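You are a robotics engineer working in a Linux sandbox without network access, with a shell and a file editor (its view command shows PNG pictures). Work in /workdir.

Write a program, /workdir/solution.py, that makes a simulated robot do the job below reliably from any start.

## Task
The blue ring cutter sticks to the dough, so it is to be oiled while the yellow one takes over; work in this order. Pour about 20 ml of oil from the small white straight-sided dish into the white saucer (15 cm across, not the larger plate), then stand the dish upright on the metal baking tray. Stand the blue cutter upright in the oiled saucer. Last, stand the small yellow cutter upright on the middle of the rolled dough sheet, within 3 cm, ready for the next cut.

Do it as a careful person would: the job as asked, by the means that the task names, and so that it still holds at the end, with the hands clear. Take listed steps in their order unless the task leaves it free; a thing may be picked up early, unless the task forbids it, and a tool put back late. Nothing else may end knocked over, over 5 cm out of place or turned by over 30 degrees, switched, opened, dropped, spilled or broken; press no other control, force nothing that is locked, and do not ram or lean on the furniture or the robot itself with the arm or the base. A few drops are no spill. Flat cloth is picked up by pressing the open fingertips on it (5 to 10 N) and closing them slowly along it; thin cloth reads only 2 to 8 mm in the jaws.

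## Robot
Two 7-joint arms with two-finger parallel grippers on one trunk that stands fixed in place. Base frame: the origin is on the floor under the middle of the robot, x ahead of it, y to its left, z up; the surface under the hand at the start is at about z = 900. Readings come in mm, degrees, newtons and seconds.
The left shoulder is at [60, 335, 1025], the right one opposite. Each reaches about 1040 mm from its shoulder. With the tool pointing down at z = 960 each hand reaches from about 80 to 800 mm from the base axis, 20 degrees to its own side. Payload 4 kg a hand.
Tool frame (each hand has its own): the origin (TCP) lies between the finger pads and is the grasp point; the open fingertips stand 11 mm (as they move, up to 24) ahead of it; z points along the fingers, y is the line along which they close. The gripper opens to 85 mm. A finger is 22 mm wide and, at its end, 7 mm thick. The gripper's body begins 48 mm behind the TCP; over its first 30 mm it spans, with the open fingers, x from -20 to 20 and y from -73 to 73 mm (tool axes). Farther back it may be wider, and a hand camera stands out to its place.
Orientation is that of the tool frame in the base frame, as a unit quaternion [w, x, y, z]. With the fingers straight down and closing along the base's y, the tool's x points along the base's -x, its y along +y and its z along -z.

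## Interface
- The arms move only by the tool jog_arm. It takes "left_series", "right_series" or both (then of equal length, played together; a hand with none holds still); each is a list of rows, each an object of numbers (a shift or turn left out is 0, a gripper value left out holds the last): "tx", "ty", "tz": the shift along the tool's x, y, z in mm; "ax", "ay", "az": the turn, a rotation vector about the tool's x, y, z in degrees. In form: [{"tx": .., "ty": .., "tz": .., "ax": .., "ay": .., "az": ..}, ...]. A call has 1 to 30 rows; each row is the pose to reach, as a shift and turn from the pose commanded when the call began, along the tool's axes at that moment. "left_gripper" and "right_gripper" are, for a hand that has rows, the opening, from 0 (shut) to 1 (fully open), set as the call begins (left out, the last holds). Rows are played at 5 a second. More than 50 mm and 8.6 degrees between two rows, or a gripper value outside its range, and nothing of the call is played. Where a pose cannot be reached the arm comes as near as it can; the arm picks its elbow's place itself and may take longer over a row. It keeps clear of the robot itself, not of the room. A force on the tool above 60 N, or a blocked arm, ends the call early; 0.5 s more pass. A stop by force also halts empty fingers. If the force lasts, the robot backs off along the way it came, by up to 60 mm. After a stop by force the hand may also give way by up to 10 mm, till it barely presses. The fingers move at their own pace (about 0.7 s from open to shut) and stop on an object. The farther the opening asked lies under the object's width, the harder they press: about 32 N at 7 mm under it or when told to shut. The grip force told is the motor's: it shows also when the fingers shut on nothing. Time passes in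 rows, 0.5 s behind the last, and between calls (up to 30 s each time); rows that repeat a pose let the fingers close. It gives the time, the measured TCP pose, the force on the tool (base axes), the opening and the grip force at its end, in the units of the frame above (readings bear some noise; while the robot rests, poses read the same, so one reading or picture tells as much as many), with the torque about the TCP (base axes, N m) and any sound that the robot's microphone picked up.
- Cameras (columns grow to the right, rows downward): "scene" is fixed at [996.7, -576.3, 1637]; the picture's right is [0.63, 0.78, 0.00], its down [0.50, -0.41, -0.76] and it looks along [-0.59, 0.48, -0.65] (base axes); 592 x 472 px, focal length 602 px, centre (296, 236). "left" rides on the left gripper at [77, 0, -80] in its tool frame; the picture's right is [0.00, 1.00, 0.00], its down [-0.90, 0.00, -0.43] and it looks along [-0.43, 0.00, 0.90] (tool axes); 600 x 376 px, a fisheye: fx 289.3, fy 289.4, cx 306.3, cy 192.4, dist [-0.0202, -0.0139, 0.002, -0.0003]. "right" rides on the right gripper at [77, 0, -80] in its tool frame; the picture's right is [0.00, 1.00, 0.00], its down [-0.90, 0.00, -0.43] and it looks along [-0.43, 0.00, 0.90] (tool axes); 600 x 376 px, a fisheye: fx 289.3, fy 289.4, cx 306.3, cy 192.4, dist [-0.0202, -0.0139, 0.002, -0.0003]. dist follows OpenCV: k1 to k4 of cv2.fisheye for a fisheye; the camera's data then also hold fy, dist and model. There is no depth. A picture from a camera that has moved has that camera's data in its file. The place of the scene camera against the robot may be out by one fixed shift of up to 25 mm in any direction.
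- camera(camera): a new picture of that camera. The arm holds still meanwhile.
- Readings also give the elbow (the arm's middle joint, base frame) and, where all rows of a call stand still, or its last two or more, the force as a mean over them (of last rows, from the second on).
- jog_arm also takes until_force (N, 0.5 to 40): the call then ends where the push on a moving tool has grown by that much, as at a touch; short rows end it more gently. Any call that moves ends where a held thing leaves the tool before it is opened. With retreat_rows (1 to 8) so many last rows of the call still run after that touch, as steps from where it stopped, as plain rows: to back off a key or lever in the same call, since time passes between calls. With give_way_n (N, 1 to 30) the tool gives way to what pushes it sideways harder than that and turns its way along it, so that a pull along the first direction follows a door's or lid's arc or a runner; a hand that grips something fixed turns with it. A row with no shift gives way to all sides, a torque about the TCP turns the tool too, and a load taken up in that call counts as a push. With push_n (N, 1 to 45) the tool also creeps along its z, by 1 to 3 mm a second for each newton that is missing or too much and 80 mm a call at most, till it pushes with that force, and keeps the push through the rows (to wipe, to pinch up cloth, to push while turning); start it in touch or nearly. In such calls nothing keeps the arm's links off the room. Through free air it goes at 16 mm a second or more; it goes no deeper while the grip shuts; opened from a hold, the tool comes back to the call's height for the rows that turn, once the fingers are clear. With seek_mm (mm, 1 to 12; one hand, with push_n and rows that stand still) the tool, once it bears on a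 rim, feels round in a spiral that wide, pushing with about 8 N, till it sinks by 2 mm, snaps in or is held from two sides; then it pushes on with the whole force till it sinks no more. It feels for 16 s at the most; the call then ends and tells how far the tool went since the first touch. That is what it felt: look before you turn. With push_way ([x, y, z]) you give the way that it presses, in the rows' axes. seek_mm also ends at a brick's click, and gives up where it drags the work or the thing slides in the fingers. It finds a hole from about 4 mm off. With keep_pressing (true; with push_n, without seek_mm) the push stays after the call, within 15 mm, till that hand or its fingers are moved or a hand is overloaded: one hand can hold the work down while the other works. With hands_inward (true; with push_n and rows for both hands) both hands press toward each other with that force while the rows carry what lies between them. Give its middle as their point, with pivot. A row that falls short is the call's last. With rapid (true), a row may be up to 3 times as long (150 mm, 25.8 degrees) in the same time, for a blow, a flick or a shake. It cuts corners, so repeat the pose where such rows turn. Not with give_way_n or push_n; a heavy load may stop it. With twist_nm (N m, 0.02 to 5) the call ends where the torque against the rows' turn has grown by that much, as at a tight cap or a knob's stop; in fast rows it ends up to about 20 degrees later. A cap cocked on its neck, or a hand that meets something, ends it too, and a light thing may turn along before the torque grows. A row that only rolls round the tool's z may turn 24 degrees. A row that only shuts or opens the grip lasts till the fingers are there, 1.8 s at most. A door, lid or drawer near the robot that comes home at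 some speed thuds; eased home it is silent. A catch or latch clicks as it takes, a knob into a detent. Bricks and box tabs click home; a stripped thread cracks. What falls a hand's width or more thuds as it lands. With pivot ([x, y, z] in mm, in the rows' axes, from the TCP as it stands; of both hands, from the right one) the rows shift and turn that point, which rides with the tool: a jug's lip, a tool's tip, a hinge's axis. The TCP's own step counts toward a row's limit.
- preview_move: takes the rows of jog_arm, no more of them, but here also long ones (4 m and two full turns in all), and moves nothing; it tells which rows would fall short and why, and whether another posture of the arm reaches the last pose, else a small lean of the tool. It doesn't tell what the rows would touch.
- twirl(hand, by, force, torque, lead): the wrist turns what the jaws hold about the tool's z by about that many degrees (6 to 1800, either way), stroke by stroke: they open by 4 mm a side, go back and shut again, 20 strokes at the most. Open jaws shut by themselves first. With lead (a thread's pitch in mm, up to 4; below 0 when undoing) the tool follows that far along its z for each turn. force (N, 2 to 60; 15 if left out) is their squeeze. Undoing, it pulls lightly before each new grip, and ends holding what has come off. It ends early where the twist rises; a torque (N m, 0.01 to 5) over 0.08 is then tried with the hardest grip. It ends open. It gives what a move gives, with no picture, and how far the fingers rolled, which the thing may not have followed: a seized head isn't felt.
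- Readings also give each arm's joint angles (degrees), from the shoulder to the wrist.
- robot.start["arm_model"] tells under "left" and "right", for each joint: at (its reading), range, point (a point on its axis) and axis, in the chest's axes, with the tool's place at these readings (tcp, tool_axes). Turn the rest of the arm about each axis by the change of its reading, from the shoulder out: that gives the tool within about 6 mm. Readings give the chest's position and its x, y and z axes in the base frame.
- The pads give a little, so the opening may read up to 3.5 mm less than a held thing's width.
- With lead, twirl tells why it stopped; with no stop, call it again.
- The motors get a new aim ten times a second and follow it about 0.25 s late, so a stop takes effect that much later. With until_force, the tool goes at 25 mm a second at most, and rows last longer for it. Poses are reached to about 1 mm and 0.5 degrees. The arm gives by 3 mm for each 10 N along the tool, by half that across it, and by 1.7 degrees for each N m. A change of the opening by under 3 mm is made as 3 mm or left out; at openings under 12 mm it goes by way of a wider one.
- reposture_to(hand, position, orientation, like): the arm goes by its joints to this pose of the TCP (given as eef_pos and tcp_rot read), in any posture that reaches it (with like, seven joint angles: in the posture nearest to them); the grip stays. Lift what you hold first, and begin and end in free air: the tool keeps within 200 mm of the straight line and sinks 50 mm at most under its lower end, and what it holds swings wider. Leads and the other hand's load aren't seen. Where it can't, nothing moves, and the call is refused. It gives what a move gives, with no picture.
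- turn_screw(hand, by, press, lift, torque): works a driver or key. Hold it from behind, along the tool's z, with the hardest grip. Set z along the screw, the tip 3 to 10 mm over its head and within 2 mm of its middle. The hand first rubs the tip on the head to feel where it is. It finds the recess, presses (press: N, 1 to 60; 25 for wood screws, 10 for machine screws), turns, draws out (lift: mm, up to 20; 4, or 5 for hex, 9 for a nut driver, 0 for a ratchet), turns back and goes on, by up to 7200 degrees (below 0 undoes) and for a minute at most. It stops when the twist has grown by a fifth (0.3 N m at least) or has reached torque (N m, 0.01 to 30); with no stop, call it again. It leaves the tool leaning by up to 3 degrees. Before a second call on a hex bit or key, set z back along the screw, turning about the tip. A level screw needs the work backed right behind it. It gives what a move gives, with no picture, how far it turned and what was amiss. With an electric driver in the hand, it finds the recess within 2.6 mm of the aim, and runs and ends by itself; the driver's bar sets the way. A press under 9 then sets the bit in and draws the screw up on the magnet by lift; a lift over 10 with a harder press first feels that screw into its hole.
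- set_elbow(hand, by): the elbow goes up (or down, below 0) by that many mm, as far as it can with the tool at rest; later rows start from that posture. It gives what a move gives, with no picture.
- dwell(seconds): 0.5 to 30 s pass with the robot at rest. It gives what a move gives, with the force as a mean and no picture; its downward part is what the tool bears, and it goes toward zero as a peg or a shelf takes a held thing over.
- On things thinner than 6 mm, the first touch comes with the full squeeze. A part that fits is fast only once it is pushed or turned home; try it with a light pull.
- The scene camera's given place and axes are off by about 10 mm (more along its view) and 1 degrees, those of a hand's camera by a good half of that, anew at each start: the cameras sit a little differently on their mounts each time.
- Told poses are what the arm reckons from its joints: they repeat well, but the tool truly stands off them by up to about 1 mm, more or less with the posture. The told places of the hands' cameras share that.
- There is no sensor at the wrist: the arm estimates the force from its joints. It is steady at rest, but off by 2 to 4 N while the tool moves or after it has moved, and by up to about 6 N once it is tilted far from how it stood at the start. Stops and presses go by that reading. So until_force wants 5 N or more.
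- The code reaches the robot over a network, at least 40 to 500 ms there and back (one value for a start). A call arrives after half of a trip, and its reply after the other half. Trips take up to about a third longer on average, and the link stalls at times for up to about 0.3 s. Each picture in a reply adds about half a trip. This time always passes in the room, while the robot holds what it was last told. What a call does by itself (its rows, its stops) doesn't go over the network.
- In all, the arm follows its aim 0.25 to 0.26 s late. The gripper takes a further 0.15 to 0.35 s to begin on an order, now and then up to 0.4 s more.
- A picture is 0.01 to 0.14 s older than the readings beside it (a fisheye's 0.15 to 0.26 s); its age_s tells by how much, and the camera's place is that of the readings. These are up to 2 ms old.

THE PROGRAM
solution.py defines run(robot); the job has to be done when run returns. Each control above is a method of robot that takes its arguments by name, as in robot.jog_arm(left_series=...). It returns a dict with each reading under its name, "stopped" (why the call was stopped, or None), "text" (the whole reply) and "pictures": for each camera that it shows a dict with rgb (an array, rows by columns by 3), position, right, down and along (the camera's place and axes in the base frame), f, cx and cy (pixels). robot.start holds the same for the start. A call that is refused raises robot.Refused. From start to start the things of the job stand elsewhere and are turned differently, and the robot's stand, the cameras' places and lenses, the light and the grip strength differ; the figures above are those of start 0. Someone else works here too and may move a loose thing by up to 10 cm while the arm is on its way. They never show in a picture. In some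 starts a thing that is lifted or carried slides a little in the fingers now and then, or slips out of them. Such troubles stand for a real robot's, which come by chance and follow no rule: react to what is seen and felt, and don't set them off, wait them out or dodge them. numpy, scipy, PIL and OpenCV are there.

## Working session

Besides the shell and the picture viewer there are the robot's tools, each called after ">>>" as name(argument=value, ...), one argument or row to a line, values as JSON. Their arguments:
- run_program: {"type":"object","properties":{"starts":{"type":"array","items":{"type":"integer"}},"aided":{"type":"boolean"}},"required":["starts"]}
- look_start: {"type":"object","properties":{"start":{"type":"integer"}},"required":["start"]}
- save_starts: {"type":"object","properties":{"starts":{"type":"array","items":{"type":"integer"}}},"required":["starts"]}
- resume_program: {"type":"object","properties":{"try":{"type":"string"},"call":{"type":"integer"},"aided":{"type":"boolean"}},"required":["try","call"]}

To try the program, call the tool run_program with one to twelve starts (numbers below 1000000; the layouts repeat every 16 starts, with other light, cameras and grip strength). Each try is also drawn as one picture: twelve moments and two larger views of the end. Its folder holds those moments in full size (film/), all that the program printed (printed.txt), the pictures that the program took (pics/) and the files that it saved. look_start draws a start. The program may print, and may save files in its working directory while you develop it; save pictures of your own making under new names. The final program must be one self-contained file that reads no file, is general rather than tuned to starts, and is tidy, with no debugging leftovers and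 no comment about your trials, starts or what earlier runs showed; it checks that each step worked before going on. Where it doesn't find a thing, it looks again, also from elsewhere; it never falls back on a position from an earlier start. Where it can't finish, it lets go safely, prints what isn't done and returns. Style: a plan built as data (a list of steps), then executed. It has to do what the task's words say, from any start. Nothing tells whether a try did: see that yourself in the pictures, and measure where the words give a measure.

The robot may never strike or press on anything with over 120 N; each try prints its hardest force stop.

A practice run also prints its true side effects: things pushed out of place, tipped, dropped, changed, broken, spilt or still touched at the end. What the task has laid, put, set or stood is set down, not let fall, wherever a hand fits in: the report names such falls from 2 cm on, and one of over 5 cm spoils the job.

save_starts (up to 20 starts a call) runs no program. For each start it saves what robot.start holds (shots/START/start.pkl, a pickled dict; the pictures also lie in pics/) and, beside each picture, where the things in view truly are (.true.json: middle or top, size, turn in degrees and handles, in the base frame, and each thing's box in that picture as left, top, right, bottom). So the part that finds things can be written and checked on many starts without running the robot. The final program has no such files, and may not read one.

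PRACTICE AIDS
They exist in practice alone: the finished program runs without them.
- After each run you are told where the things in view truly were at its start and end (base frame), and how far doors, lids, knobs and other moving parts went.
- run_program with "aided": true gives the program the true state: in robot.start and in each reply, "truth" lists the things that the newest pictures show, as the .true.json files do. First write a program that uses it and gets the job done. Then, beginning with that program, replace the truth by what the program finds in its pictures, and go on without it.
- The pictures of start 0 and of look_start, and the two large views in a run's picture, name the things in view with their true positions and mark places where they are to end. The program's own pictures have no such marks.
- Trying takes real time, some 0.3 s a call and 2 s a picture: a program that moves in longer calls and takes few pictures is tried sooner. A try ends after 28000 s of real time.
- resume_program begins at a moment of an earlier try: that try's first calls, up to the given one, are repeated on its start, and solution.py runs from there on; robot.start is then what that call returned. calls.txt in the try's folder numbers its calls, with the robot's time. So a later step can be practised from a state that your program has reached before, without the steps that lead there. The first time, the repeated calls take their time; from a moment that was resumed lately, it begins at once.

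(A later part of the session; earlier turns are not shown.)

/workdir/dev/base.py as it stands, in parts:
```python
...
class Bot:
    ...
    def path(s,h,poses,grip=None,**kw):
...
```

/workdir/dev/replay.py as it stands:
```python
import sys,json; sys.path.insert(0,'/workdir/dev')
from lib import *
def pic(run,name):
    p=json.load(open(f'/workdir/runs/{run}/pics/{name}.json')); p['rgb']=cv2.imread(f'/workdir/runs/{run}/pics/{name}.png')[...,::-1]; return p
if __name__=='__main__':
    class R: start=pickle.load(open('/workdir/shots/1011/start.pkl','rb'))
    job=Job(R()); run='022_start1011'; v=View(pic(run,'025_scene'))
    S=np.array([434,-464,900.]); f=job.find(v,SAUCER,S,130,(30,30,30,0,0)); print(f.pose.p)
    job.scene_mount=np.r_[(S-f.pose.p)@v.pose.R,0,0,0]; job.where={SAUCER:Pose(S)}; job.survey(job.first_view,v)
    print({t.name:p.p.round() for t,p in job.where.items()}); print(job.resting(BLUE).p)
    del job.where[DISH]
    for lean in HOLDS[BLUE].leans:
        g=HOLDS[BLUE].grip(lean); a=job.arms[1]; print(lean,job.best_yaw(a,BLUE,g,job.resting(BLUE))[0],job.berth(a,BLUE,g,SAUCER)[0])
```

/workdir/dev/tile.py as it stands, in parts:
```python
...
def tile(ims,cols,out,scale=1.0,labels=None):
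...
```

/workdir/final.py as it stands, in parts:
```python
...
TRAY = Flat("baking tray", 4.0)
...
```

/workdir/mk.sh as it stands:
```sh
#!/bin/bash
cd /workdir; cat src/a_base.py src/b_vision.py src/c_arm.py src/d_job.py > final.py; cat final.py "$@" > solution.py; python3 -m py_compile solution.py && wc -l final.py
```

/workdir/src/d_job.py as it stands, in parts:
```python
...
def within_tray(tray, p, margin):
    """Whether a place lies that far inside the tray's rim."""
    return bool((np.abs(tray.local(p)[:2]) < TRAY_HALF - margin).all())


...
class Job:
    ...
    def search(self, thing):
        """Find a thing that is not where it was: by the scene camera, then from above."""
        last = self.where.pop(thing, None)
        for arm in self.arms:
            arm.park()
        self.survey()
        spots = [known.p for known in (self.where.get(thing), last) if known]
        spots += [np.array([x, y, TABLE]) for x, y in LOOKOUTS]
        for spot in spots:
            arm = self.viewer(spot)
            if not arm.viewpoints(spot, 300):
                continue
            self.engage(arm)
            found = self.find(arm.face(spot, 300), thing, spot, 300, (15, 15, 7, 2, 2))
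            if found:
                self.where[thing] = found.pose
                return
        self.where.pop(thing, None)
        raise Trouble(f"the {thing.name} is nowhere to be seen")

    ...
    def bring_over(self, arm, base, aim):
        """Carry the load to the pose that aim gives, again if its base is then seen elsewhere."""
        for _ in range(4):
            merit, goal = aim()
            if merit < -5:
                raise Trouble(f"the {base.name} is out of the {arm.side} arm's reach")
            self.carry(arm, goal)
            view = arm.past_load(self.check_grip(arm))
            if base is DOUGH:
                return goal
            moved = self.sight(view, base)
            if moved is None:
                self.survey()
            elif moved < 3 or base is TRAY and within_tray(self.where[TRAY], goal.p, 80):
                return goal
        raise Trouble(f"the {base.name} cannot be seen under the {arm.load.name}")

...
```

```bash
cd /workdir && cat > /tmp/e.py <<'EOF'
import sys; sys.path.insert(0,'dev'); from sub import sub
sub('src/d_job.py',
('''            elif moved < 3 or base is TRAY and within_tray(self.where[TRAY], goal.p, 80):
                return goal
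''','''            elif moved < 3:
                return goal
            if base is TRAY and within_tray(self.where[TRAY], goal.p, 80):
                return goal
'''),
('''            if found:
                self.where[thing] = found.pose
                return
''','''            if found and found.seen > 0.4:
                self.where[thing] = found.pose
                return
'''))
EOF
python3 /tmp/e.py; ./mk.sh dev/debug.py; awk 'length>100' final.py; (OMP_NUM_THREADS=1 timeout 560 python3 dev/t_plan.py 118 162 164 $(seq 100 116) > /tmp/a.txt 2>&1 &  OMP_NUM_THREADS=1 timeout 560 python3 dev/t_plan.py $(seq 140 159) > /tmp/b.txt 2>&1; wait); cat /tmp/a.txt /tmp/b.txt
```

```text
1529 final.py
118 ['rough baking off 119']
102 ['search yellow']
('rough', 'saucer') 20 [16. 25. 35.]
('rough', 'baking tray') 20 [ 18.  32. 119.]
('rough', 'dough sheet') 20 [23. 52. 55.]
('rough', 'oil dish') 20 [18. 24. 36.]
('rough', 'blue cutter') 20 [16. 23. 34.]
('rough', 'yellow cutter') 19 [16. 30. 33.]
('fine', 'saucer') 20 [0. 0. 0.]
('fine', 'baking tray') 20 [ 9. 15. 18.]
('fine', 'dough sheet') 20 [11. 40. 46.]
('fine', 'oil dish') 20 [ 3.  5. 10.]
('fine', 'blue cutter') 20 [ 5. 12. 15.]
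('fine', 'yellow cutter') 19 [4. 6. 9.]
158 ['search yellow']
('rough', 'saucer') 20 [15. 25. 30.]
('rough', 'baking tray') 20 [17. 26. 41.]
('rough', 'dough sheet') 20 [26. 52. 71.]
('rough', 'oil dish') 20 [15. 25. 35.]
('rough', 'blue cutter') 20 [15. 29. 37.]
('rough', 'yellow cutter') 19 [16. 26. 38.]
('fine', 'saucer') 20 [0. 0. 0.]
('fine', 'baking tray') 20 [11. 14. 16.]
('fine', 'dough sheet') 20 [14. 33. 37.]
('fine', 'oil dish') 20 [4. 6. 9.]
('fine', 'blue cutter') 20 [ 6. 11. 24.]
('fine', 'yellow cutter') 19 [4. 8. 9.]
```

>>> run_program(
  starts=[162,118,178],
  aided=true,
)

```text
start 162: the program ran to its end; ended at 316 s after 147 calls; force stops 0; side effects: none; picture: runs/031_start162/film.png
truly, at the start (base frame, mm): oil dish middle [290.0, 58.0, 923.0], turned -171.0 degrees; saucer middle [360.0, -148.0, 910.0], turned 177.0 degrees; baking tray middle [316.0, 360.0, 909.0], turned -89.0 degrees; round dough cutter middle [602.0, -82.0, 925.0], turned -83.0 degrees; small dough cutter middle [308.0, -438.0, 917.0], turned -128.0 degrees; dough sheet middle [689.0, -116.0, 904.0]; dough scrap middle [552.0, -195.0, 904.0]; dough round middle [584.0, -214.0, 905.0]; dough round middle [574.0, -154.0, 906.0]; rolling pin middle [730.0, 340.0, 928.0], turned 2.0 degrees; silicone baking mat middle [750.0, -100.0, 900.0], its own corners [[499.0, 250.0, 900.0], [498.0, -450.0, 900.0], [1001.0, -450.0, 900.0], [1002.0, 250.0, 900.0]], 99% lying open
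truly, at the end (base frame, mm): oil dish middle [349.0, 263.0, 927.0], turned -127.0 degrees; saucer middle [360.0, -148.0, 910.0], turned 177.0 degrees; baking tray middle [316.0, 360.0, 909.0], turned -89.0 degrees; round dough cutter middle [360.0, -148.0, 923.0], turned -77.0 degrees; small dough cutter middle [695.0, -108.0, 925.0], turned 145.0 degrees; dough sheet middle [689.0, -116.0, 904.0]; large dough cutter middle [560.0, -700.0, 917.0], turned -40.0 degrees
the saucer holds 20.2 ml of oil
the oil dish stands 98 mm from the baking tray's middle, tilted by 1 degrees
the blue cutter stands 1 mm from the saucer's middle, tilted by 1 degrees
the yellow cutter slipped in the fingers
the yellow cutter stands 4 mm from the dough sheet's middle, tilted by 1 degrees

start 118: the program ran to its end; ended at 316 s after 141 calls; force stops 0; side effects: none; picture: runs/031_start118/film.png
truly, at the start (base frame, mm): oil dish middle [518.0, 61.0, 923.0], turned -83.0 degrees; saucer middle [481.0, -93.0, 910.0], turned -89.0 degrees; baking tray middle [455.0, 320.0, 909.0], turned -90.0 degrees; round dough cutter middle [702.0, -82.0, 925.0], turned -83.0 degrees; small dough cutter middle [331.0, -379.0, 917.0], turned 13.0 degrees; dough sheet middle [789.0, -116.0, 904.0]; dough scrap middle [652.0, -195.0, 904.0]; dough round middle [674.0, -154.0, 906.0]; dough round middle [684.0, -214.0, 905.0]
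truly, at the end (base frame, mm): oil dish middle [421.0, 228.0, 927.0], turned -20.0 degrees; saucer middle [481.0, -93.0, 910.0], turned -89.0 degrees; baking tray middle [455.0, 320.0, 909.0], turned -90.0 degrees; round dough cutter middle [481.0, -92.0, 923.0], turned -76.0 degrees; small dough cutter middle [793.0, -113.0, 925.0], turned -80.0 degrees; dough sheet middle [789.0, -116.0, 904.0]; large dough cutter middle [660.0, -700.0, 917.0], turned -40.0 degrees
truly, parts that move: top left chest drawer slides from 0 (shut) to 475 (open) mm: 0 at the start, 0 to 0 on the way, 0 at the end; right table cupboard door turns from 0 (shut) to 108 (open) degrees: 0 at the start, 0 to 0 on the way, 0 at the end
the saucer holds 19.5 ml of oil
the oil dish stands 99 mm from the baking tray's middle, tilted by 1 degrees
the blue cutter stands 1 mm from the saucer's middle, tilted by 1 degrees
the yellow cutter stands 1 mm from the dough sheet's middle, tilted by 1 degrees

start 178: the program ran to its end; ended at 277 s after 119 calls; force stops 0; side effects: none; picture: runs/031_start178/film.png
truly, at the start (base frame, mm): oil dish middle [290.0, 58.0, 923.0], turned -171.0 degrees; saucer middle [360.0, -148.0, 910.0], turned 177.0 degrees; baking tray middle [316.0, 360.0, 909.0], turned -89.0 degrees; round dough cutter middle [602.0, -82.0, 925.0], turned -83.0 degrees; small dough cutter middle [308.0, -438.0, 917.0], turned -128.0 degrees; dough sheet middle [689.0, -116.0, 904.0]; dough scrap middle [552.0, -195.0, 904.0]; dough round middle [574.0, -154.0, 906.0]; dough round middle [584.0, -214.0, 905.0]; rolling pin middle [730.0, 340.0, 928.0], turned 2.0 degrees; silicone baking mat middle [750.0, -100.0, 900.0], its own corners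 [[499.0, 250.0, 900.0], [498.0, -450.0, 900.0], [1001.0, -450.0, 900.0], [1002.0, 250.0, 900.0]], 99% lying open
truly, at the end (base frame, mm): oil dish middle [351.0, 264.0, 927.0], turned -126.0 degrees; saucer middle [360.0, -148.0, 910.0], turned 177.0 degrees; baking tray middle [316.0, 360.0, 909.0], turned -89.0 degrees; round dough cutter middle [360.0, -147.0, 923.0], turned -76.0 degrees; small dough cutter middle [696.0, -112.0, 925.0], turned 154.0 degrees; dough sheet middle [689.0, -116.0, 904.0]; large dough cutter middle [560.0, -700.0, 917.0], turned -40.0 degrees
the saucer holds 19.9 ml of oil
the oil dish stands 99 mm from the baking tray's middle, tilted by 1 degrees
the blue cutter stands 1 mm from the saucer's middle, tilted by 3 degrees
the yellow cutter stands 2 mm from the dough sheet's middle, tilted by 1 degrees
```

```bash
cd /workdir && ./mk.sh && cmp final.py solution.py && cp final.py final_032.py && grep -n -i -E "truth|debug|pickle|open\(|start [0-9]" solution.py
```

```text
1529 final.py
```

>>> run_program(
  starts=[2000,2001,2002,2003,2004,2005,2006,2007,2008,2009,2010,2011],
)

```text
start 2000: the program ran to its end; ended at 271 s after 122 calls; force stops 0; side effects: none; picture: runs/032_start2000/film.png
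truly, at the start (base frame, mm): oil dish middle [386.0, 60.0, 923.0], turned -172.0 degrees; saucer middle [459.0, -92.0, 910.0], turned 2.0 degrees; baking tray middle [455.0, 320.0, 909.0], turned -90.0 degrees; round dough cutter middle [702.0, -82.0, 925.0], turned -83.0 degrees; small dough cutter middle [382.0, -464.0, 917.0], turned -57.0 degrees; dough sheet middle [789.0, -116.0, 904.0]; dough round middle [674.0, -154.0, 906.0]
truly, at the end (base frame, mm): oil dish middle [420.0, 232.0, 927.0], turned -115.0 degrees; saucer middle [459.0, -92.0, 910.0], turned 2.0 degrees; baking tray middle [455.0, 320.0, 909.0], turned -90.0 degrees; round dough cutter middle [458.0, -91.0, 923.0], turned -73.0 degrees; small dough cutter middle [794.0, -113.0, 925.0], turned -109.0 degrees; dough sheet middle [789.0, -116.0, 904.0]; large dough cutter middle [660.0, -700.0, 917.0], turned -40.0 degrees
truly, parts that move: top left chest drawer slides from 0 (shut) to 475 (open) mm: 0 at the start, 0 to 0 on the way, 0 at the end
the saucer holds 20.2 ml of oil
the oil dish stands 97 mm from the baking tray's middle, tilted by 1 degrees
the blue cutter stands 2 mm from the saucer's middle, tilted by 2 degrees
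the yellow cutter stands 1 mm from the dough sheet's middle, tilted by 1 degrees

start 2001: the program ran to its end; ended at 318 s after 138 calls; force stops 0; side effects: none; picture: runs/032_start2001/film.png
truly, at the start (base frame, mm): oil dish middle [451.0, 51.0, 923.0], turned -109.0 degrees; saucer middle [527.0, -96.0, 910.0], turned -91.0 degrees; baking tray middle [505.0, 320.0, 909.0], turned -90.0 degrees; round dough cutter middle [752.0, -82.0, 925.0], turned -83.0 degrees; small dough cutter middle [588.0, -433.0, 917.0], turned -120.0 degrees; dough sheet middle [839.0, -116.0, 904.0]; dough scrap middle [702.0, -195.0, 904.0]; dough round middle [724.0, -154.0, 906.0]; dough round middle [734.0, -214.0, 905.0]
truly, at the end (base frame, mm): oil dish middle [508.0, 315.0, 927.0], turned -71.0 degrees; saucer middle [527.0, -96.0, 910.0], turned -91.0 degrees; baking tray middle [505.0, 320.0, 909.0], turned -90.0 degrees; round dough cutter middle [530.0, -95.0, 923.0], turned -96.0 degrees; small dough cutter middle [843.0, -114.0, 925.0], turned -133.0 degrees; dough sheet middle [839.0, -116.0, 904.0]; large dough cutter middle [710.0, -700.0, 917.0], turned -40.0 degrees
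the saucer holds 19.9 ml of oil
the oil dish stands 6 mm from the baking tray's middle, tilted by 1 degrees
the blue cutter stands 3 mm from the saucer's middle, tilted by 3 degrees
the yellow cutter stands 1 mm from the dough sheet's middle, tilted by 1 degrees

start 2002: the program ran to its end; ended at 321 s after 130 calls; force stops 0; side effects: none; picture: runs/032_start2002/film.png
truly, at the start (base frame, mm): oil dish middle [290.0, 58.0, 923.0], turned -171.0 degrees; saucer middle [360.0, -148.0, 910.0], turned 177.0 degrees; baking tray middle [316.0, 360.0, 909.0], turned -89.0 degrees; round dough cutter middle [602.0, -82.0, 925.0], turned -83.0 degrees; small dough cutter middle [308.0, -438.0, 917.0], turned -128.0 degrees; dough sheet middle [689.0, -116.0, 904.0]; dough scrap middle [552.0, -195.0, 904.0]; dough round middle [584.0, -214.0, 905.0]; dough round middle [574.0, -154.0, 906.0]; rolling pin middle [730.0, 340.0, 928.0], turned 2.0 degrees
truly, at the end (base frame, mm): oil dish middle [350.0, 267.0, 927.0], turned -114.0 degrees; saucer middle [360.0, -148.0, 910.0], turned 177.0 degrees; baking tray middle [316.0, 360.0, 909.0], turned -89.0 degrees; round dough cutter middle [360.0, -146.0, 923.0], turned -77.0 degrees; small dough cutter middle [695.0, -110.0, 925.0], turned 155.0 degrees; dough sheet middle [689.0, -116.0, 904.0]; large dough cutter middle [560.0, -700.0, 917.0], turned -40.0 degrees
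the saucer holds 20.0 ml of oil
the oil dish stands 94 mm from the baking tray's middle, tilted by 1 degrees
the blue cutter stands 2 mm from the saucer's middle, tilted by 0 degrees
the yellow cutter stands 2 mm from the dough sheet's middle, tilted by 0 degrees

start 2003: the program ran to its end; ended at 324 s after 133 calls; force stops 0; side effects: none; picture: runs/032_start2003/film.png
truly, at the start (base frame, mm): oil dish middle [589.0, -107.0, 923.0], turned 160.0 degrees; saucer middle [434.0, -464.0, 910.0], turned 126.0 degrees; baking tray middle [505.0, 170.0, 909.0], turned -90.0 degrees; round dough cutter middle [752.0, -232.0, 925.0], turned -83.0 degrees; small dough cutter middle [585.0, -491.0, 917.0], turned 105.0 degrees; dough sheet middle [839.0, -266.0, 904.0]
truly, at the end (base frame, mm): oil dish middle [505.0, 166.0, 927.0], turned -144.0 degrees; saucer middle [434.0, -464.0, 910.0], turned 126.0 degrees; baking tray middle [505.0, 170.0, 909.0], turned -90.0 degrees; round dough cutter middle [436.0, -464.0, 923.0], turned -65.0 degrees; small dough cutter middle [841.0, -260.0, 925.0], turned 88.0 degrees; dough sheet middle [839.0, -266.0, 904.0]
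truly, parts that move: top left chest drawer slides from 0 (shut) to 475 (open) mm: 0 at the start, 0 to 0 on the way, 0 at the end; second left chest drawer slides from 0 (shut) to 475 (open) mm: 0 at the start, 0 to 0 on the way, 0 at the end; right table cupboard door turns from 0 (shut) to 108 (open) degrees: 0 at the start, 0 to 0 on the way, 0 at the end
the saucer holds 20.3 ml of oil
the oil dish stands 4 mm from the baking tray's middle, tilted by 1 degrees
the blue cutter stands 1 mm from the saucer's middle, tilted by 1 degrees
the yellow cutter stands 2 mm from the dough sheet's middle, tilted by 2 degrees

start 2004: the program ran to its end; ended at 275 s after 127 calls; force stops 0; side effects: none; picture: runs/032_start2004/film.png
truly, at the start (base frame, mm): oil dish middle [473.0, 51.0, 923.0], turned -97.0 degrees; saucer middle [365.0, -129.0, 910.0], turned -13.0 degrees; baking tray middle [376.0, 351.0, 909.0], turned 97.0 degrees; round dough cutter middle [652.0, -82.0, 925.0], turned -83.0 degrees; small dough cutter middle [473.0, -395.0, 917.0], turned 26.0 degrees; dough sheet middle [739.0, -116.0, 904.0]; dough scrap middle [602.0, -195.0, 904.0]; dough round middle [634.0, -214.0, 905.0]; dough round middle [624.0, -154.0, 906.0]
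truly, at the end (base frame, mm): oil dish middle [349.0, 254.0, 927.0], turned -34.0 degrees; saucer middle [365.0, -129.0, 910.0], turned -13.0 degrees; baking tray middle [376.0, 351.0, 909.0], turned 97.0 degrees; round dough cutter middle [364.0, -129.0, 923.0], turned -72.0 degrees; small dough cutter middle [742.0, -112.0, 925.0], turned -7.0 degrees; dough sheet middle [739.0, -116.0, 904.0]; large dough cutter middle [610.0, -700.0, 917.0], turned -40.0 degrees
the saucer holds 19.1 ml of oil
the oil dish stands 99 mm from the baking tray's middle, tilted by 1 degrees
the blue cutter stands 1 mm from the saucer's middle, tilted by 1 degrees
the yellow cutter stands 2 mm from the dough sheet's middle, tilted by 1 degrees

start 2005: the program ran to its end; ended at 311 s after 127 calls; force stops 0; side effects: none; picture: runs/032_start2005/film.png
truly, at the start (base frame, mm): oil dish middle [420.0, 0.0, 923.0], turned -90.0 degrees; saucer middle [421.0, -134.0, 910.0], turned 90.0 degrees; baking tray middle [405.0, 270.0, 909.0], turned -90.0 degrees; round dough cutter middle [652.0, -132.0, 925.0], turned -83.0 degrees; small dough cutter middle [457.0, -393.0, 917.0], turned -97.0 degrees; dough sheet middle [739.0, -166.0, 904.0]; dough scrap middle [602.0, -245.0, 904.0]; dough round middle [624.0, -204.0, 906.0]; dough round middle [634.0, -264.0, 905.0]
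truly, at the end (base frame, mm): oil dish middle [369.0, 225.0, 927.0], turned -58.0 degrees; saucer middle [421.0, -134.0, 910.0], turned 90.0 degrees; baking tray middle [405.0, 270.0, 909.0], turned -90.0 degrees; round dough cutter middle [419.0, -133.0, 923.0], turned -72.0 degrees; small dough cutter middle [743.0, -161.0, 925.0], turned -144.0 degrees; dough sheet middle [739.0, -166.0, 904.0]; large dough cutter middle [610.0, -750.0, 917.0], turned -40.0 degrees; top left chest drawer middle [498.0, 525.0, 780.0], slid to 0.0 (shut 0.0, open 475.0)
truly, parts that move: top left chest drawer slides from 0 (shut) to 475 (open) mm: 0 at the start, 0 to 0 on the way, 0 at the end; left table cupboard door turns from 0 (shut) to 108 (open) degrees: 0 at the start, 0 to 0 on the way, 0 at the end; right table cupboard door turns from 0 (shut) to 108 (open) degrees: 0 at the start, 0 to 0 on the way, 0 at the end
the saucer holds 19.8 ml of oil
the oil dish stands 54 mm from the baking tray's middle, tilted by 1 degrees
the blue cutter stands 2 mm from the saucer's middle, tilted by 1 degrees
the yellow cutter stands 2 mm from the dough sheet's middle, tilted by 1 degrees

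start 2006: the program ran to its end; ended at 348 s after 151 calls; force stops 0; side effects: none; picture: runs/032_start2006/film.png
truly, at the start (base frame, mm): oil dish middle [518.0, 61.0, 923.0], turned -83.0 degrees; saucer middle [481.0, -93.0, 910.0], turned -89.0 degrees; baking tray middle [455.0, 320.0, 909.0], turned -90.0 degrees; round dough cutter middle [702.0, -82.0, 925.0], turned -83.0 degrees; small dough cutter middle [331.0, -379.0, 917.0], turned 13.0 degrees; dough sheet middle [789.0, -116.0, 904.0]; dough scrap middle [652.0, -195.0, 904.0]
truly, at the end (base frame, mm): oil dish middle [420.0, 229.0, 927.0], turned -20.0 degrees; saucer middle [481.0, -93.0, 910.0], turned -89.0 degrees; baking tray middle [455.0, 320.0, 909.0], turned -90.0 degrees; round dough cutter middle [481.0, -92.0, 923.0], turned -73.0 degrees; small dough cutter middle [792.0, -113.0, 925.0], turned -51.0 degrees; dough sheet middle [789.0, -116.0, 904.0]; large dough cutter middle [660.0, -700.0, 917.0], turned -40.0 degrees
truly, parts that move: top left chest drawer slides from 0 (shut) to 475 (open) mm: 0 at the start, 0 to 0 on the way, 0 at the end
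the saucer holds 20.3 ml of oil
the oil dish stands 99 mm from the baking tray's middle, tilted by 1 degrees
the blue cutter stands 2 mm from the saucer's middle, tilted by 0 degrees
the yellow cutter is not between the fingers
the yellow cutter stands 2 mm from the dough sheet's middle, tilted by 0 degrees

start 2007: the program ran to its end; ended at 276 s after 127 calls; force stops 0; side effects: none; picture: runs/032_start2007/film.png
truly, at the start (base frame, mm): oil dish middle [459.0, 12.0, 923.0], turned 89.0 degrees; saucer middle [457.0, -142.0, 910.0], turned 91.0 degrees; baking tray middle [405.0, 270.0, 909.0], turned -90.0 degrees; round dough cutter middle [652.0, -132.0, 925.0], turned -83.0 degrees; small dough cutter middle [473.0, -291.0, 917.0], turned -109.0 degrees; dough sheet middle [739.0, -166.0, 904.0]; dough scrap middle [602.0, -245.0, 904.0]; dough round middle [624.0, -204.0, 906.0]; dough round middle [634.0, -264.0, 905.0]
truly, at the end (base frame, mm): oil dish middle [369.0, 225.0, 927.0], turned 119.0 degrees; saucer middle [457.0, -142.0, 910.0], turned 91.0 degrees; baking tray middle [405.0, 270.0, 909.0], turned -90.0 degrees; round dough cutter middle [456.0, -141.0, 923.0], turned -75.0 degrees; small dough cutter middle [743.0, -161.0, 925.0], turned -41.0 degrees; dough sheet middle [739.0, -166.0, 904.0]; large dough cutter middle [610.0, -750.0, 917.0], turned -40.0 degrees; top left chest drawer middle [498.0, 525.0, 780.0], slid to 0.0 (shut 0.0, open 475.0)
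truly, parts that move: top left chest drawer slides from 0 (shut) to 475 (open) mm: 0 at the start, 0 to 0 on the way, 0 at the end
the saucer holds 20.5 ml of oil
the oil dish stands 55 mm from the baking tray's middle, tilted by 1 degrees
the blue cutter stands 2 mm from the saucer's middle, tilted by 1 degrees
the yellow cutter stands 1 mm from the dough sheet's middle, tilted by 0 degrees

start 2008: the program ran to its end; ended at 255 s after 120 calls; force stops 0; side effects: none; picture: runs/032_start2008/film.png
truly, at the start (base frame, mm): oil dish middle [480.0, -23.0, 923.0], turned 65.0 degrees; saucer middle [431.0, -249.0, 910.0], turned 134.0 degrees; baking tray middle [411.0, 271.0, 909.0], turned 89.0 degrees; round dough cutter middle [702.0, -182.0, 925.0], turned -83.0 degrees; small dough cutter middle [497.0, -608.0, 917.0], turned -56.0 degrees; dough sheet middle [789.0, -216.0, 904.0]
truly, at the end (base frame, mm): oil dish middle [373.0, 226.0, 927.0], turned 100.0 degrees; saucer middle [431.0, -249.0, 910.0], turned 134.0 degrees; baking tray middle [411.0, 271.0, 909.0], turned 89.0 degrees; round dough cutter middle [431.0, -250.0, 923.0], turned -25.0 degrees; small dough cutter middle [792.0, -213.0, 925.0], turned -44.0 degrees; dough sheet middle [789.0, -216.0, 904.0]; large dough cutter middle [660.0, -800.0, 917.0], turned -40.0 degrees
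the saucer holds 19.3 ml of oil
the oil dish stands 57 mm from the baking tray's middle, tilted by 2 degrees
the blue cutter stands 2 mm from the saucer's middle, tilted by 4 degrees
the yellow cutter stands 2 mm from the dough sheet's middle, tilted by 1 degrees

start 2009: the program ran to its end; ended at 306 s after 145 calls; force stops 0; side effects: none; picture: runs/032_start2009/film.png
truly, at the start (base frame, mm): oil dish middle [582.0, 86.0, 923.0], turned -9.0 degrees; saucer middle [443.0, -124.0, 910.0], turned -85.0 degrees; baking tray middle [505.0, 370.0, 909.0], turned -90.0 degrees; round dough cutter middle [752.0, -32.0, 925.0], turned -83.0 degrees; small dough cutter middle [602.0, -417.0, 917.0], turned -87.0 degrees; dough sheet middle [839.0, -66.0, 904.0]
truly, at the end (base frame, mm): oil dish middle [506.0, 375.0, 927.0], turned 23.0 degrees; saucer middle [443.0, -124.0, 910.0], turned -85.0 degrees; baking tray middle [505.0, 370.0, 909.0], turned -90.0 degrees; round dough cutter middle [442.0, -124.0, 923.0], turned -75.0 degrees; small dough cutter middle [843.0, -61.0, 925.0], turned -90.0 degrees; dough sheet middle [839.0, -65.0, 904.0]; large dough cutter middle [710.0, -650.0, 917.0], turned -40.0 degrees
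truly, parts that move: top left chest drawer slides from 0 (shut) to 475 (open) mm: 0 at the start, 0 to 0 on the way, 0 at the end; second left chest drawer slides from 0 (shut) to 475 (open) mm: 0 at the start, 0 to 0 on the way, 0 at the end; right table cupboard door turns from 0 (shut) to 108 (open) degrees: 0 at the start, 0 to 0 on the way, 0 at the end
the saucer holds 19.8 ml of oil
the oil dish stands 6 mm from the baking tray's middle, tilted by 1 degrees
the blue cutter stands 1 mm from the saucer's middle, tilted by 0 degrees
the yellow cutter stands 2 mm from the dough sheet's middle, tilted by 2 degrees

start 2010: the program ran to its end; ended at 259 s after 123 calls; force stops 0; side effects: none; picture: runs/032_start2010/film.png
truly, at the start (base frame, mm): oil dish middle [337.0, 34.0, 923.0], turned -5.0 degrees; saucer middle [330.0, -272.0, 910.0], turned 176.0 degrees; baking tray middle [405.0, 320.0, 909.0], turned -90.0 degrees; round dough cutter middle [652.0, -82.0, 925.0], turned -83.0 degrees; small dough cutter middle [465.0, -286.0, 917.0], turned 134.0 degrees; dough sheet middle [739.0, -116.0, 904.0]; dough round middle [624.0, -154.0, 906.0]; dough scrap middle [602.0, -195.0, 904.0]; dough round middle [634.0, -214.0, 905.0]
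truly, at the end (base frame, mm): oil dish middle [372.0, 229.0, 927.0], turned 25.0 degrees; saucer middle [330.0, -272.0, 910.0], turned 176.0 degrees; baking tray middle [405.0, 320.0, 909.0], turned -90.0 degrees; round dough cutter middle [328.0, -272.0, 923.0], turned 168.0 degrees; small dough cutter middle [743.0, -111.0, 925.0], turned -154.0 degrees; dough sheet middle [739.0, -116.0, 904.0]; large dough cutter middle [610.0, -700.0, 917.0], turned -40.0 degrees
truly, parts that move: top left chest drawer slides from 0 (shut) to 475 (open) mm: 0 at the start, 0 to 0 on the way, 0 at the end
the saucer holds 21.6 ml of oil
the oil dish stands 97 mm from the baking tray's middle, tilted by 0 degrees
the blue cutter stands 2 mm from the saucer's middle, tilted by 3 degrees
the yellow cutter stands 1 mm from the dough sheet's middle, tilted by 1 degrees

start 2011: the program ran to its end; ended at 642 s after 304 calls; force stops 0; side effects: none; picture: runs/032_start2011/film.png
truly, at the start (base frame, mm): oil dish middle [550.0, 27.0, 923.0], turned -95.0 degrees; saucer middle [500.0, -110.0, 910.0], turned -90.0 degrees; baking tray middle [505.0, 320.0, 909.0], turned -90.0 degrees; round dough cutter middle [752.0, -82.0, 925.0], turned -83.0 degrees; small dough cutter middle [442.0, -233.0, 917.0], turned 150.0 degrees; dough sheet middle [839.0, -116.0, 904.0]; dough scrap middle [702.0, -195.0, 904.0]; dough round middle [724.0, -154.0, 906.0]; dough round middle [734.0, -214.0, 905.0]
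truly, at the end (base frame, mm): oil dish middle [509.0, 321.0, 927.0], turned -66.0 degrees; saucer middle [500.0, -110.0, 910.0], turned -90.0 degrees; baking tray middle [505.0, 320.0, 909.0], turned -90.0 degrees; round dough cutter middle [499.0, -110.0, 923.0], turned -68.0 degrees; small dough cutter middle [839.0, -112.0, 925.0], turned 81.0 degrees; dough sheet middle [839.0, -116.0, 904.0]; large dough cutter middle [710.0, -700.0, 917.0], turned -40.0 degrees
truly, parts that move: top left chest drawer slides from 0 (shut) to 475 (open) mm: 0 at the start, 0 to 0 on the way, 0 at the end; second left chest drawer slides from 0 (shut) to 475 (open) mm: 0 at the start, 0 to 0 on the way, 0 at the end
the dish has slid too far in the fingers to be tilted
the dish has slid too far in the fingers to be tilted
the dish has slid too far in the fingers to be tilted
the dish has slid too far in the fingers to be tilted
the dish has slid too far in the fingers to be tilted
the dish has slid too far in the fingers to be tilted
the saucer holds 19.3 ml of oil
the oil dish stands 2 mm from the baking tray's middle, tilted by 1 degrees
the blue cutter stands 1 mm from the saucer's middle, tilted by 1 degrees
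the yellow cutter stands 4 mm from the dough sheet's middle, tilted by 2 degrees
```

```bash
cd /workdir && ./mk.sh dev/debug.py; ls runs/032_start2011/pics/*.png | xargs -n1 basename | tr '\n' ' '
```

```text
1529 final.py
000_left.png 000_right.png 000_scene.png 005_scene.png 008_left.png 010_left.png 013_left.png 015_left.png 018_left.png 021_scene.png 022_scene.png 024_left.png 027_left.png 031_left.png 033_left.png 036_left.png 038_left.png 042_left.png 049_left.png 052_left.png 054_left.png 058_scene.png 060_left.png 063_left.png 066_left.png 069_left.png 071_left.png 073_left.png 077_left.png 082_left.png 089_left.png 092_left.png 094_left.png 098_scene.png 100_left.png 103_left.png 106_left.png 108_left.png 111_left.png 113_left.png 116_left.png 122_left.png 125_left.png 127_left.png 130_scene.png 132_left.png 134_left.png 138_left.png 140_left.png 142_left.png 144_left.png 148_left.png 153_left.png 156_left.png 158_left.png 161_scene.png 163_left.png 165_left.png 169_left.png 171_left.png 173_left.png 175_left.png 178_left.png 184_left.png 186_left.png 189_left.png 192_scene.png 194_left.png 196_left.png 199_left.png 201_left.png 204_left.png 206_left.png 209_left.png 215_left.png 217_left.png 219_left.png 222_scene.png 224_left.png 226_left.png 229_left.png 231_left.png 234_left.png 236_left.png 239_left.png 242_left.png 245_left.png 249_left.png 252_left.png 253_left.png 260_left.png 262_left.png 265_left.png 267_left.png 269_left.png 272_left.png 276_left.png 277_scene.png 279_left.png 282_left.png 284_left.png 286_left.png 288_left.png 290_left.png 292_left.png 295_left.png 297_left.png 301_left.png 302_scene.png 304_left.png 307_right.png 309_right.png 311_right.png 313_right.png 316_right.png 319_right.png 322_right.png 324_right.png 326_right.png 328_right.png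 332_right.png 334_right.png 336_right.png 338_right.png 342_right.png 344_scene.png 
```

View /workdir/runs/032_start2011/film.png

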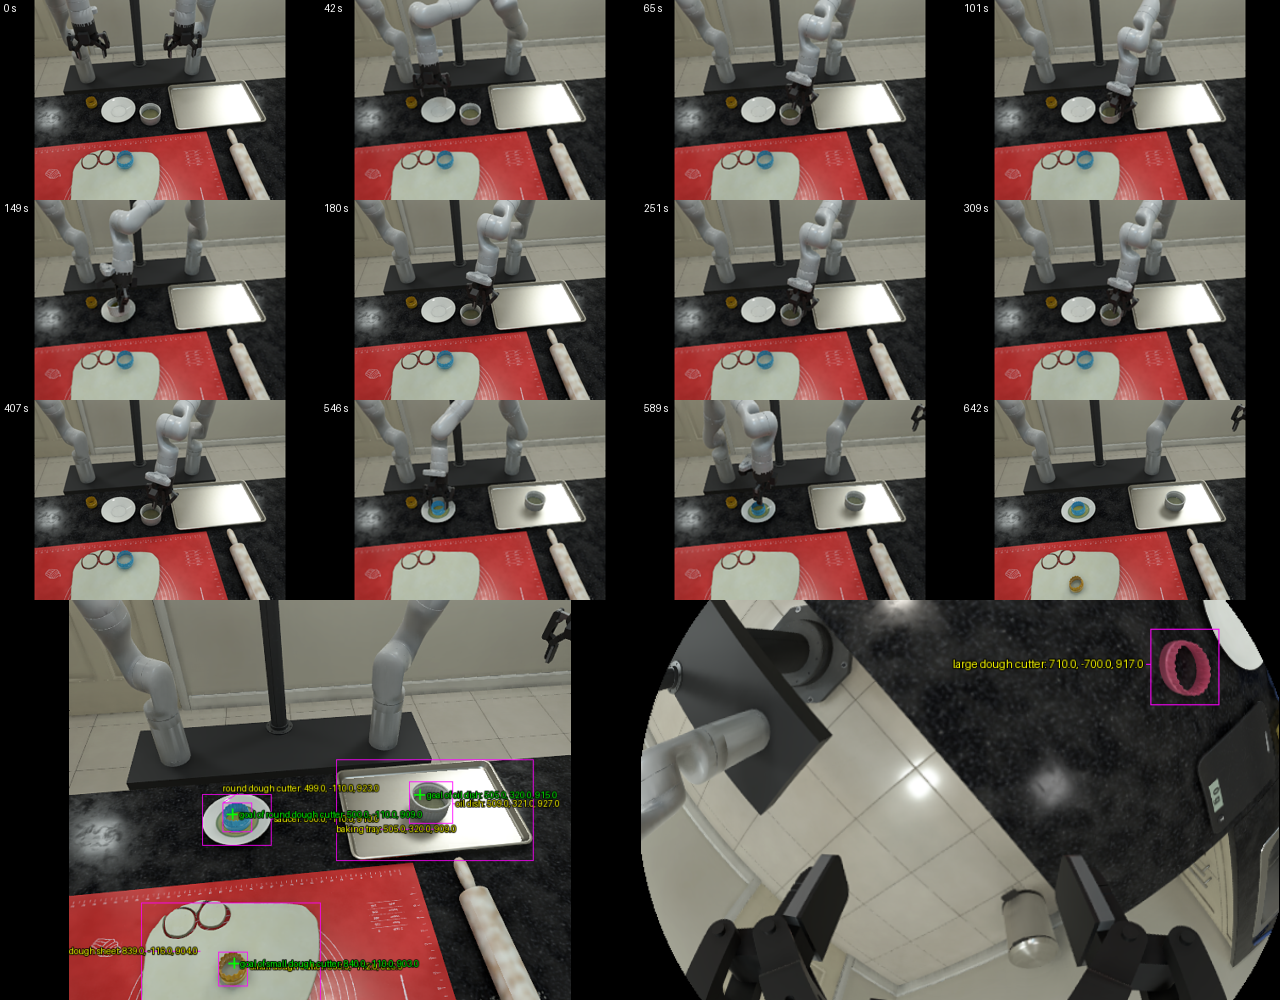

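>>> run_program(
  starts=[2011],
  aided=true,
)

```text
start 2011: the program ran to its end; ended at 278 s after 131 calls; force stops 0; side effects: none; picture: runs/033_start2011/film.png
truly, at the start (base frame, mm): oil dish middle [550.0, 27.0, 923.0], turned -95.0 degrees; saucer middle [500.0, -110.0, 910.0], turned -90.0 degrees; baking tray middle [505.0, 320.0, 909.0], turned -90.0 degrees; round dough cutter middle [752.0, -82.0, 925.0], turned -83.0 degrees; small dough cutter middle [442.0, -233.0, 917.0], turned 150.0 degrees; dough sheet middle [839.0, -116.0, 904.0]; dough scrap middle [702.0, -195.0, 904.0]; dough round middle [724.0, -154.0, 906.0]; dough round middle [734.0, -214.0, 905.0]
truly, at the end (base frame, mm): oil dish middle [507.0, 320.0, 927.0], turned -61.0 degrees; saucer middle [500.0, -110.0, 910.0], turned -90.0 degrees; baking tray middle [505.0, 320.0, 909.0], turned -90.0 degrees; round dough cutter middle [500.0, -110.0, 923.0], turned -58.0 degrees; small dough cutter middle [840.0, -113.0, 925.0], turned 82.0 degrees; dough sheet middle [839.0, -116.0, 904.0]; large dough cutter middle [710.0, -700.0, 917.0], turned -40.0 degrees
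truly, parts that move: top left chest drawer slides from 0 (shut) to 475 (open) mm: 0 at the start, 0 to 0 on the way, 0 at the end; second left chest drawer slides from 0 (shut) to 475 (open) mm: 0 at the start, 0 to 0 on the way, 0 at the end
the saucer holds 19.6 ml of oil
the oil dish stands 1 mm from the baking tray's middle, tilted by 1 degrees
the blue cutter stands 1 mm from the saucer's middle, tilted by 1 degrees
the yellow cutter stands 3 mm from the dough sheet's middle, tilted by 2 degrees
```

```bash
cd /workdir && python3 - <<'EOF'
import sys; sys.path.insert(0,'dev')
from replay import *
ns=['036','038','042','049','071','073','077','082','111','113','116','122','234','236','239','242']
tile([pic('032_start2011',n+'_left')['rgb'][...,::-1].copy() for n in ns],4,'/tmp/t.png',0.65,ns)
EOF
cut -c1-150 runs/033_start2011/debug.txt | head -30
```

```text
  10.0 p1 choose oil dish left lean -0 yaw-b 0
  21.7 p2 find saucer hand [ 496. -115.  903.] sup 1.00 seen 1.00 err [-3.7 -4.8  3. ] tilt 0.0/0
  38.5 p6 calib sup 1.00 [-7.   -0.32  2.66 -0.46  0.49  0.43] err [-2.2  0.1 -0. ] tilt 0.0/0
  44.7 p8 choose oil dish left lean 15 yaw-b 0
  55.4 p9 find baking tray hand [505. 320. 900.] sup 0.73 seen 0.84 err [0. 0.]
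  55.4 p9 choose oil dish left lean 15 yaw-b 0
  59.9 p10 find oil dish hand [548.  27. 901.] sup 0.98 seen 0.80 err [-1.7  0.1  0.3] tilt 0.7/0
  65.0 p11 find oil dish hand [548.  27. 901.] sup 0.98 seen 0.76 err [-1.7  0.3  0.2] tilt 0.7/0
  67.9 p12 find oil dish hand [548.  27. 900.] sup 0.96 seen 0.71 err [-2.   0.6 -0.3] tilt 0.7/0
  70.8 p12 fingers 0 -> 7.2 z 943.6 q [ 12.  33. -20.  85.   9.  49.  -2.]
  70.8 p13 inhand oil dish sup 0.99 seen 0.53 d [0.7 0.1 0.9] [-1.2 -0. ] err [-1.9  0.9  0.6] tilt 1.2/1
  74.3 p14 inhand oil dish sup 0.84 seen 0.53 d [-0.1 -0.1 -0. ] [0.  0.1] err [-1.5  0.8  0.2] tilt 0.5/0
  79.1 p14 carried to [541. -96. 945.] yaw-b -31 ease 38 q [ 22.  47. -30.  52.  12.  72.  28.]
  79.1 p15 inhand oil dish sup 0.74 seen 0.54 d [ 1.5 -0.6  0.6] [-0.3 -0.1] err [-1.   0.3  0.9] tilt 0.3/1
  79.1 p15 find saucer hand [ 498. -110.  901.] sup 1.00 seen 0.44 err [-1.4  0.4  1.1] tilt 0.9/0
  84.8 p16 inhand oil dish sup 0.80 seen 0.55 d [-0.4 -0.9  0.3] [-0.5 -0.4] err [-2.1  0.9  1. ] tilt 21.3/23
  84.8 p16    gauge tilt 21.3 30.2 kept 121.5
  89.7 p17 inhand oil dish sup 0.84 seen 0.55 d [ 0.2  0.6 -0.3] [-0.1 -0. ] err [-1.4  0.7  1. ] tilt 29.1/31
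  89.7 p17    gauge tilt 29.1 30.6 kept 87.4
  94.3 p18 inhand oil dish sup 0.88 seen 0.55 d [ 0.1 -0.3  0.5] [0. 0.] err [-1.5  0.4  0. ] tilt 35.9/37
  94.3 p18    gauge tilt 35.9 30.0 kept 62.6
  99.2 p19 inhand oil dish sup 0.85 seen 0.55 d [-0.1  0.3 -0. ] [-0.1 -0. ] err [-1.9  0.9  0.4] tilt 43.2/45
  99.2 p19    gauge tilt 43.2 31.0 kept 43.6
  99.2 p20 inhand oil dish sup 0.86 seen 0.55 d [ 0.  -0.1 -0.1] [-0.1 -0.1] err [-1.8  0.9  0.3] tilt 43.1/45
  99.2 p20 find saucer hand [ 498. -110.  902.] sup 0.91 seen 0.36 err [-2.1  0.1  1.5] tilt 0.9/0
 112.2 p20    poured at 61.6
 116.8 p21 inhand oil dish sup 0.94 seen 0.54 d [-0.1  0.3  0.7] [0.3 0.3] err [-2.3  0.5  1. ] tilt 46.6/48
 116.8 p21    pool 19.6 r 43.79
 119.2 p22 inhand oil dish sup 0.91 seen 0.54 d [-0.  0. -0.] [0. 0.] err [-2.3  0.5  1. ] tilt 46.6/48
 119.2 p22    pool 19.6 r 43.79
```

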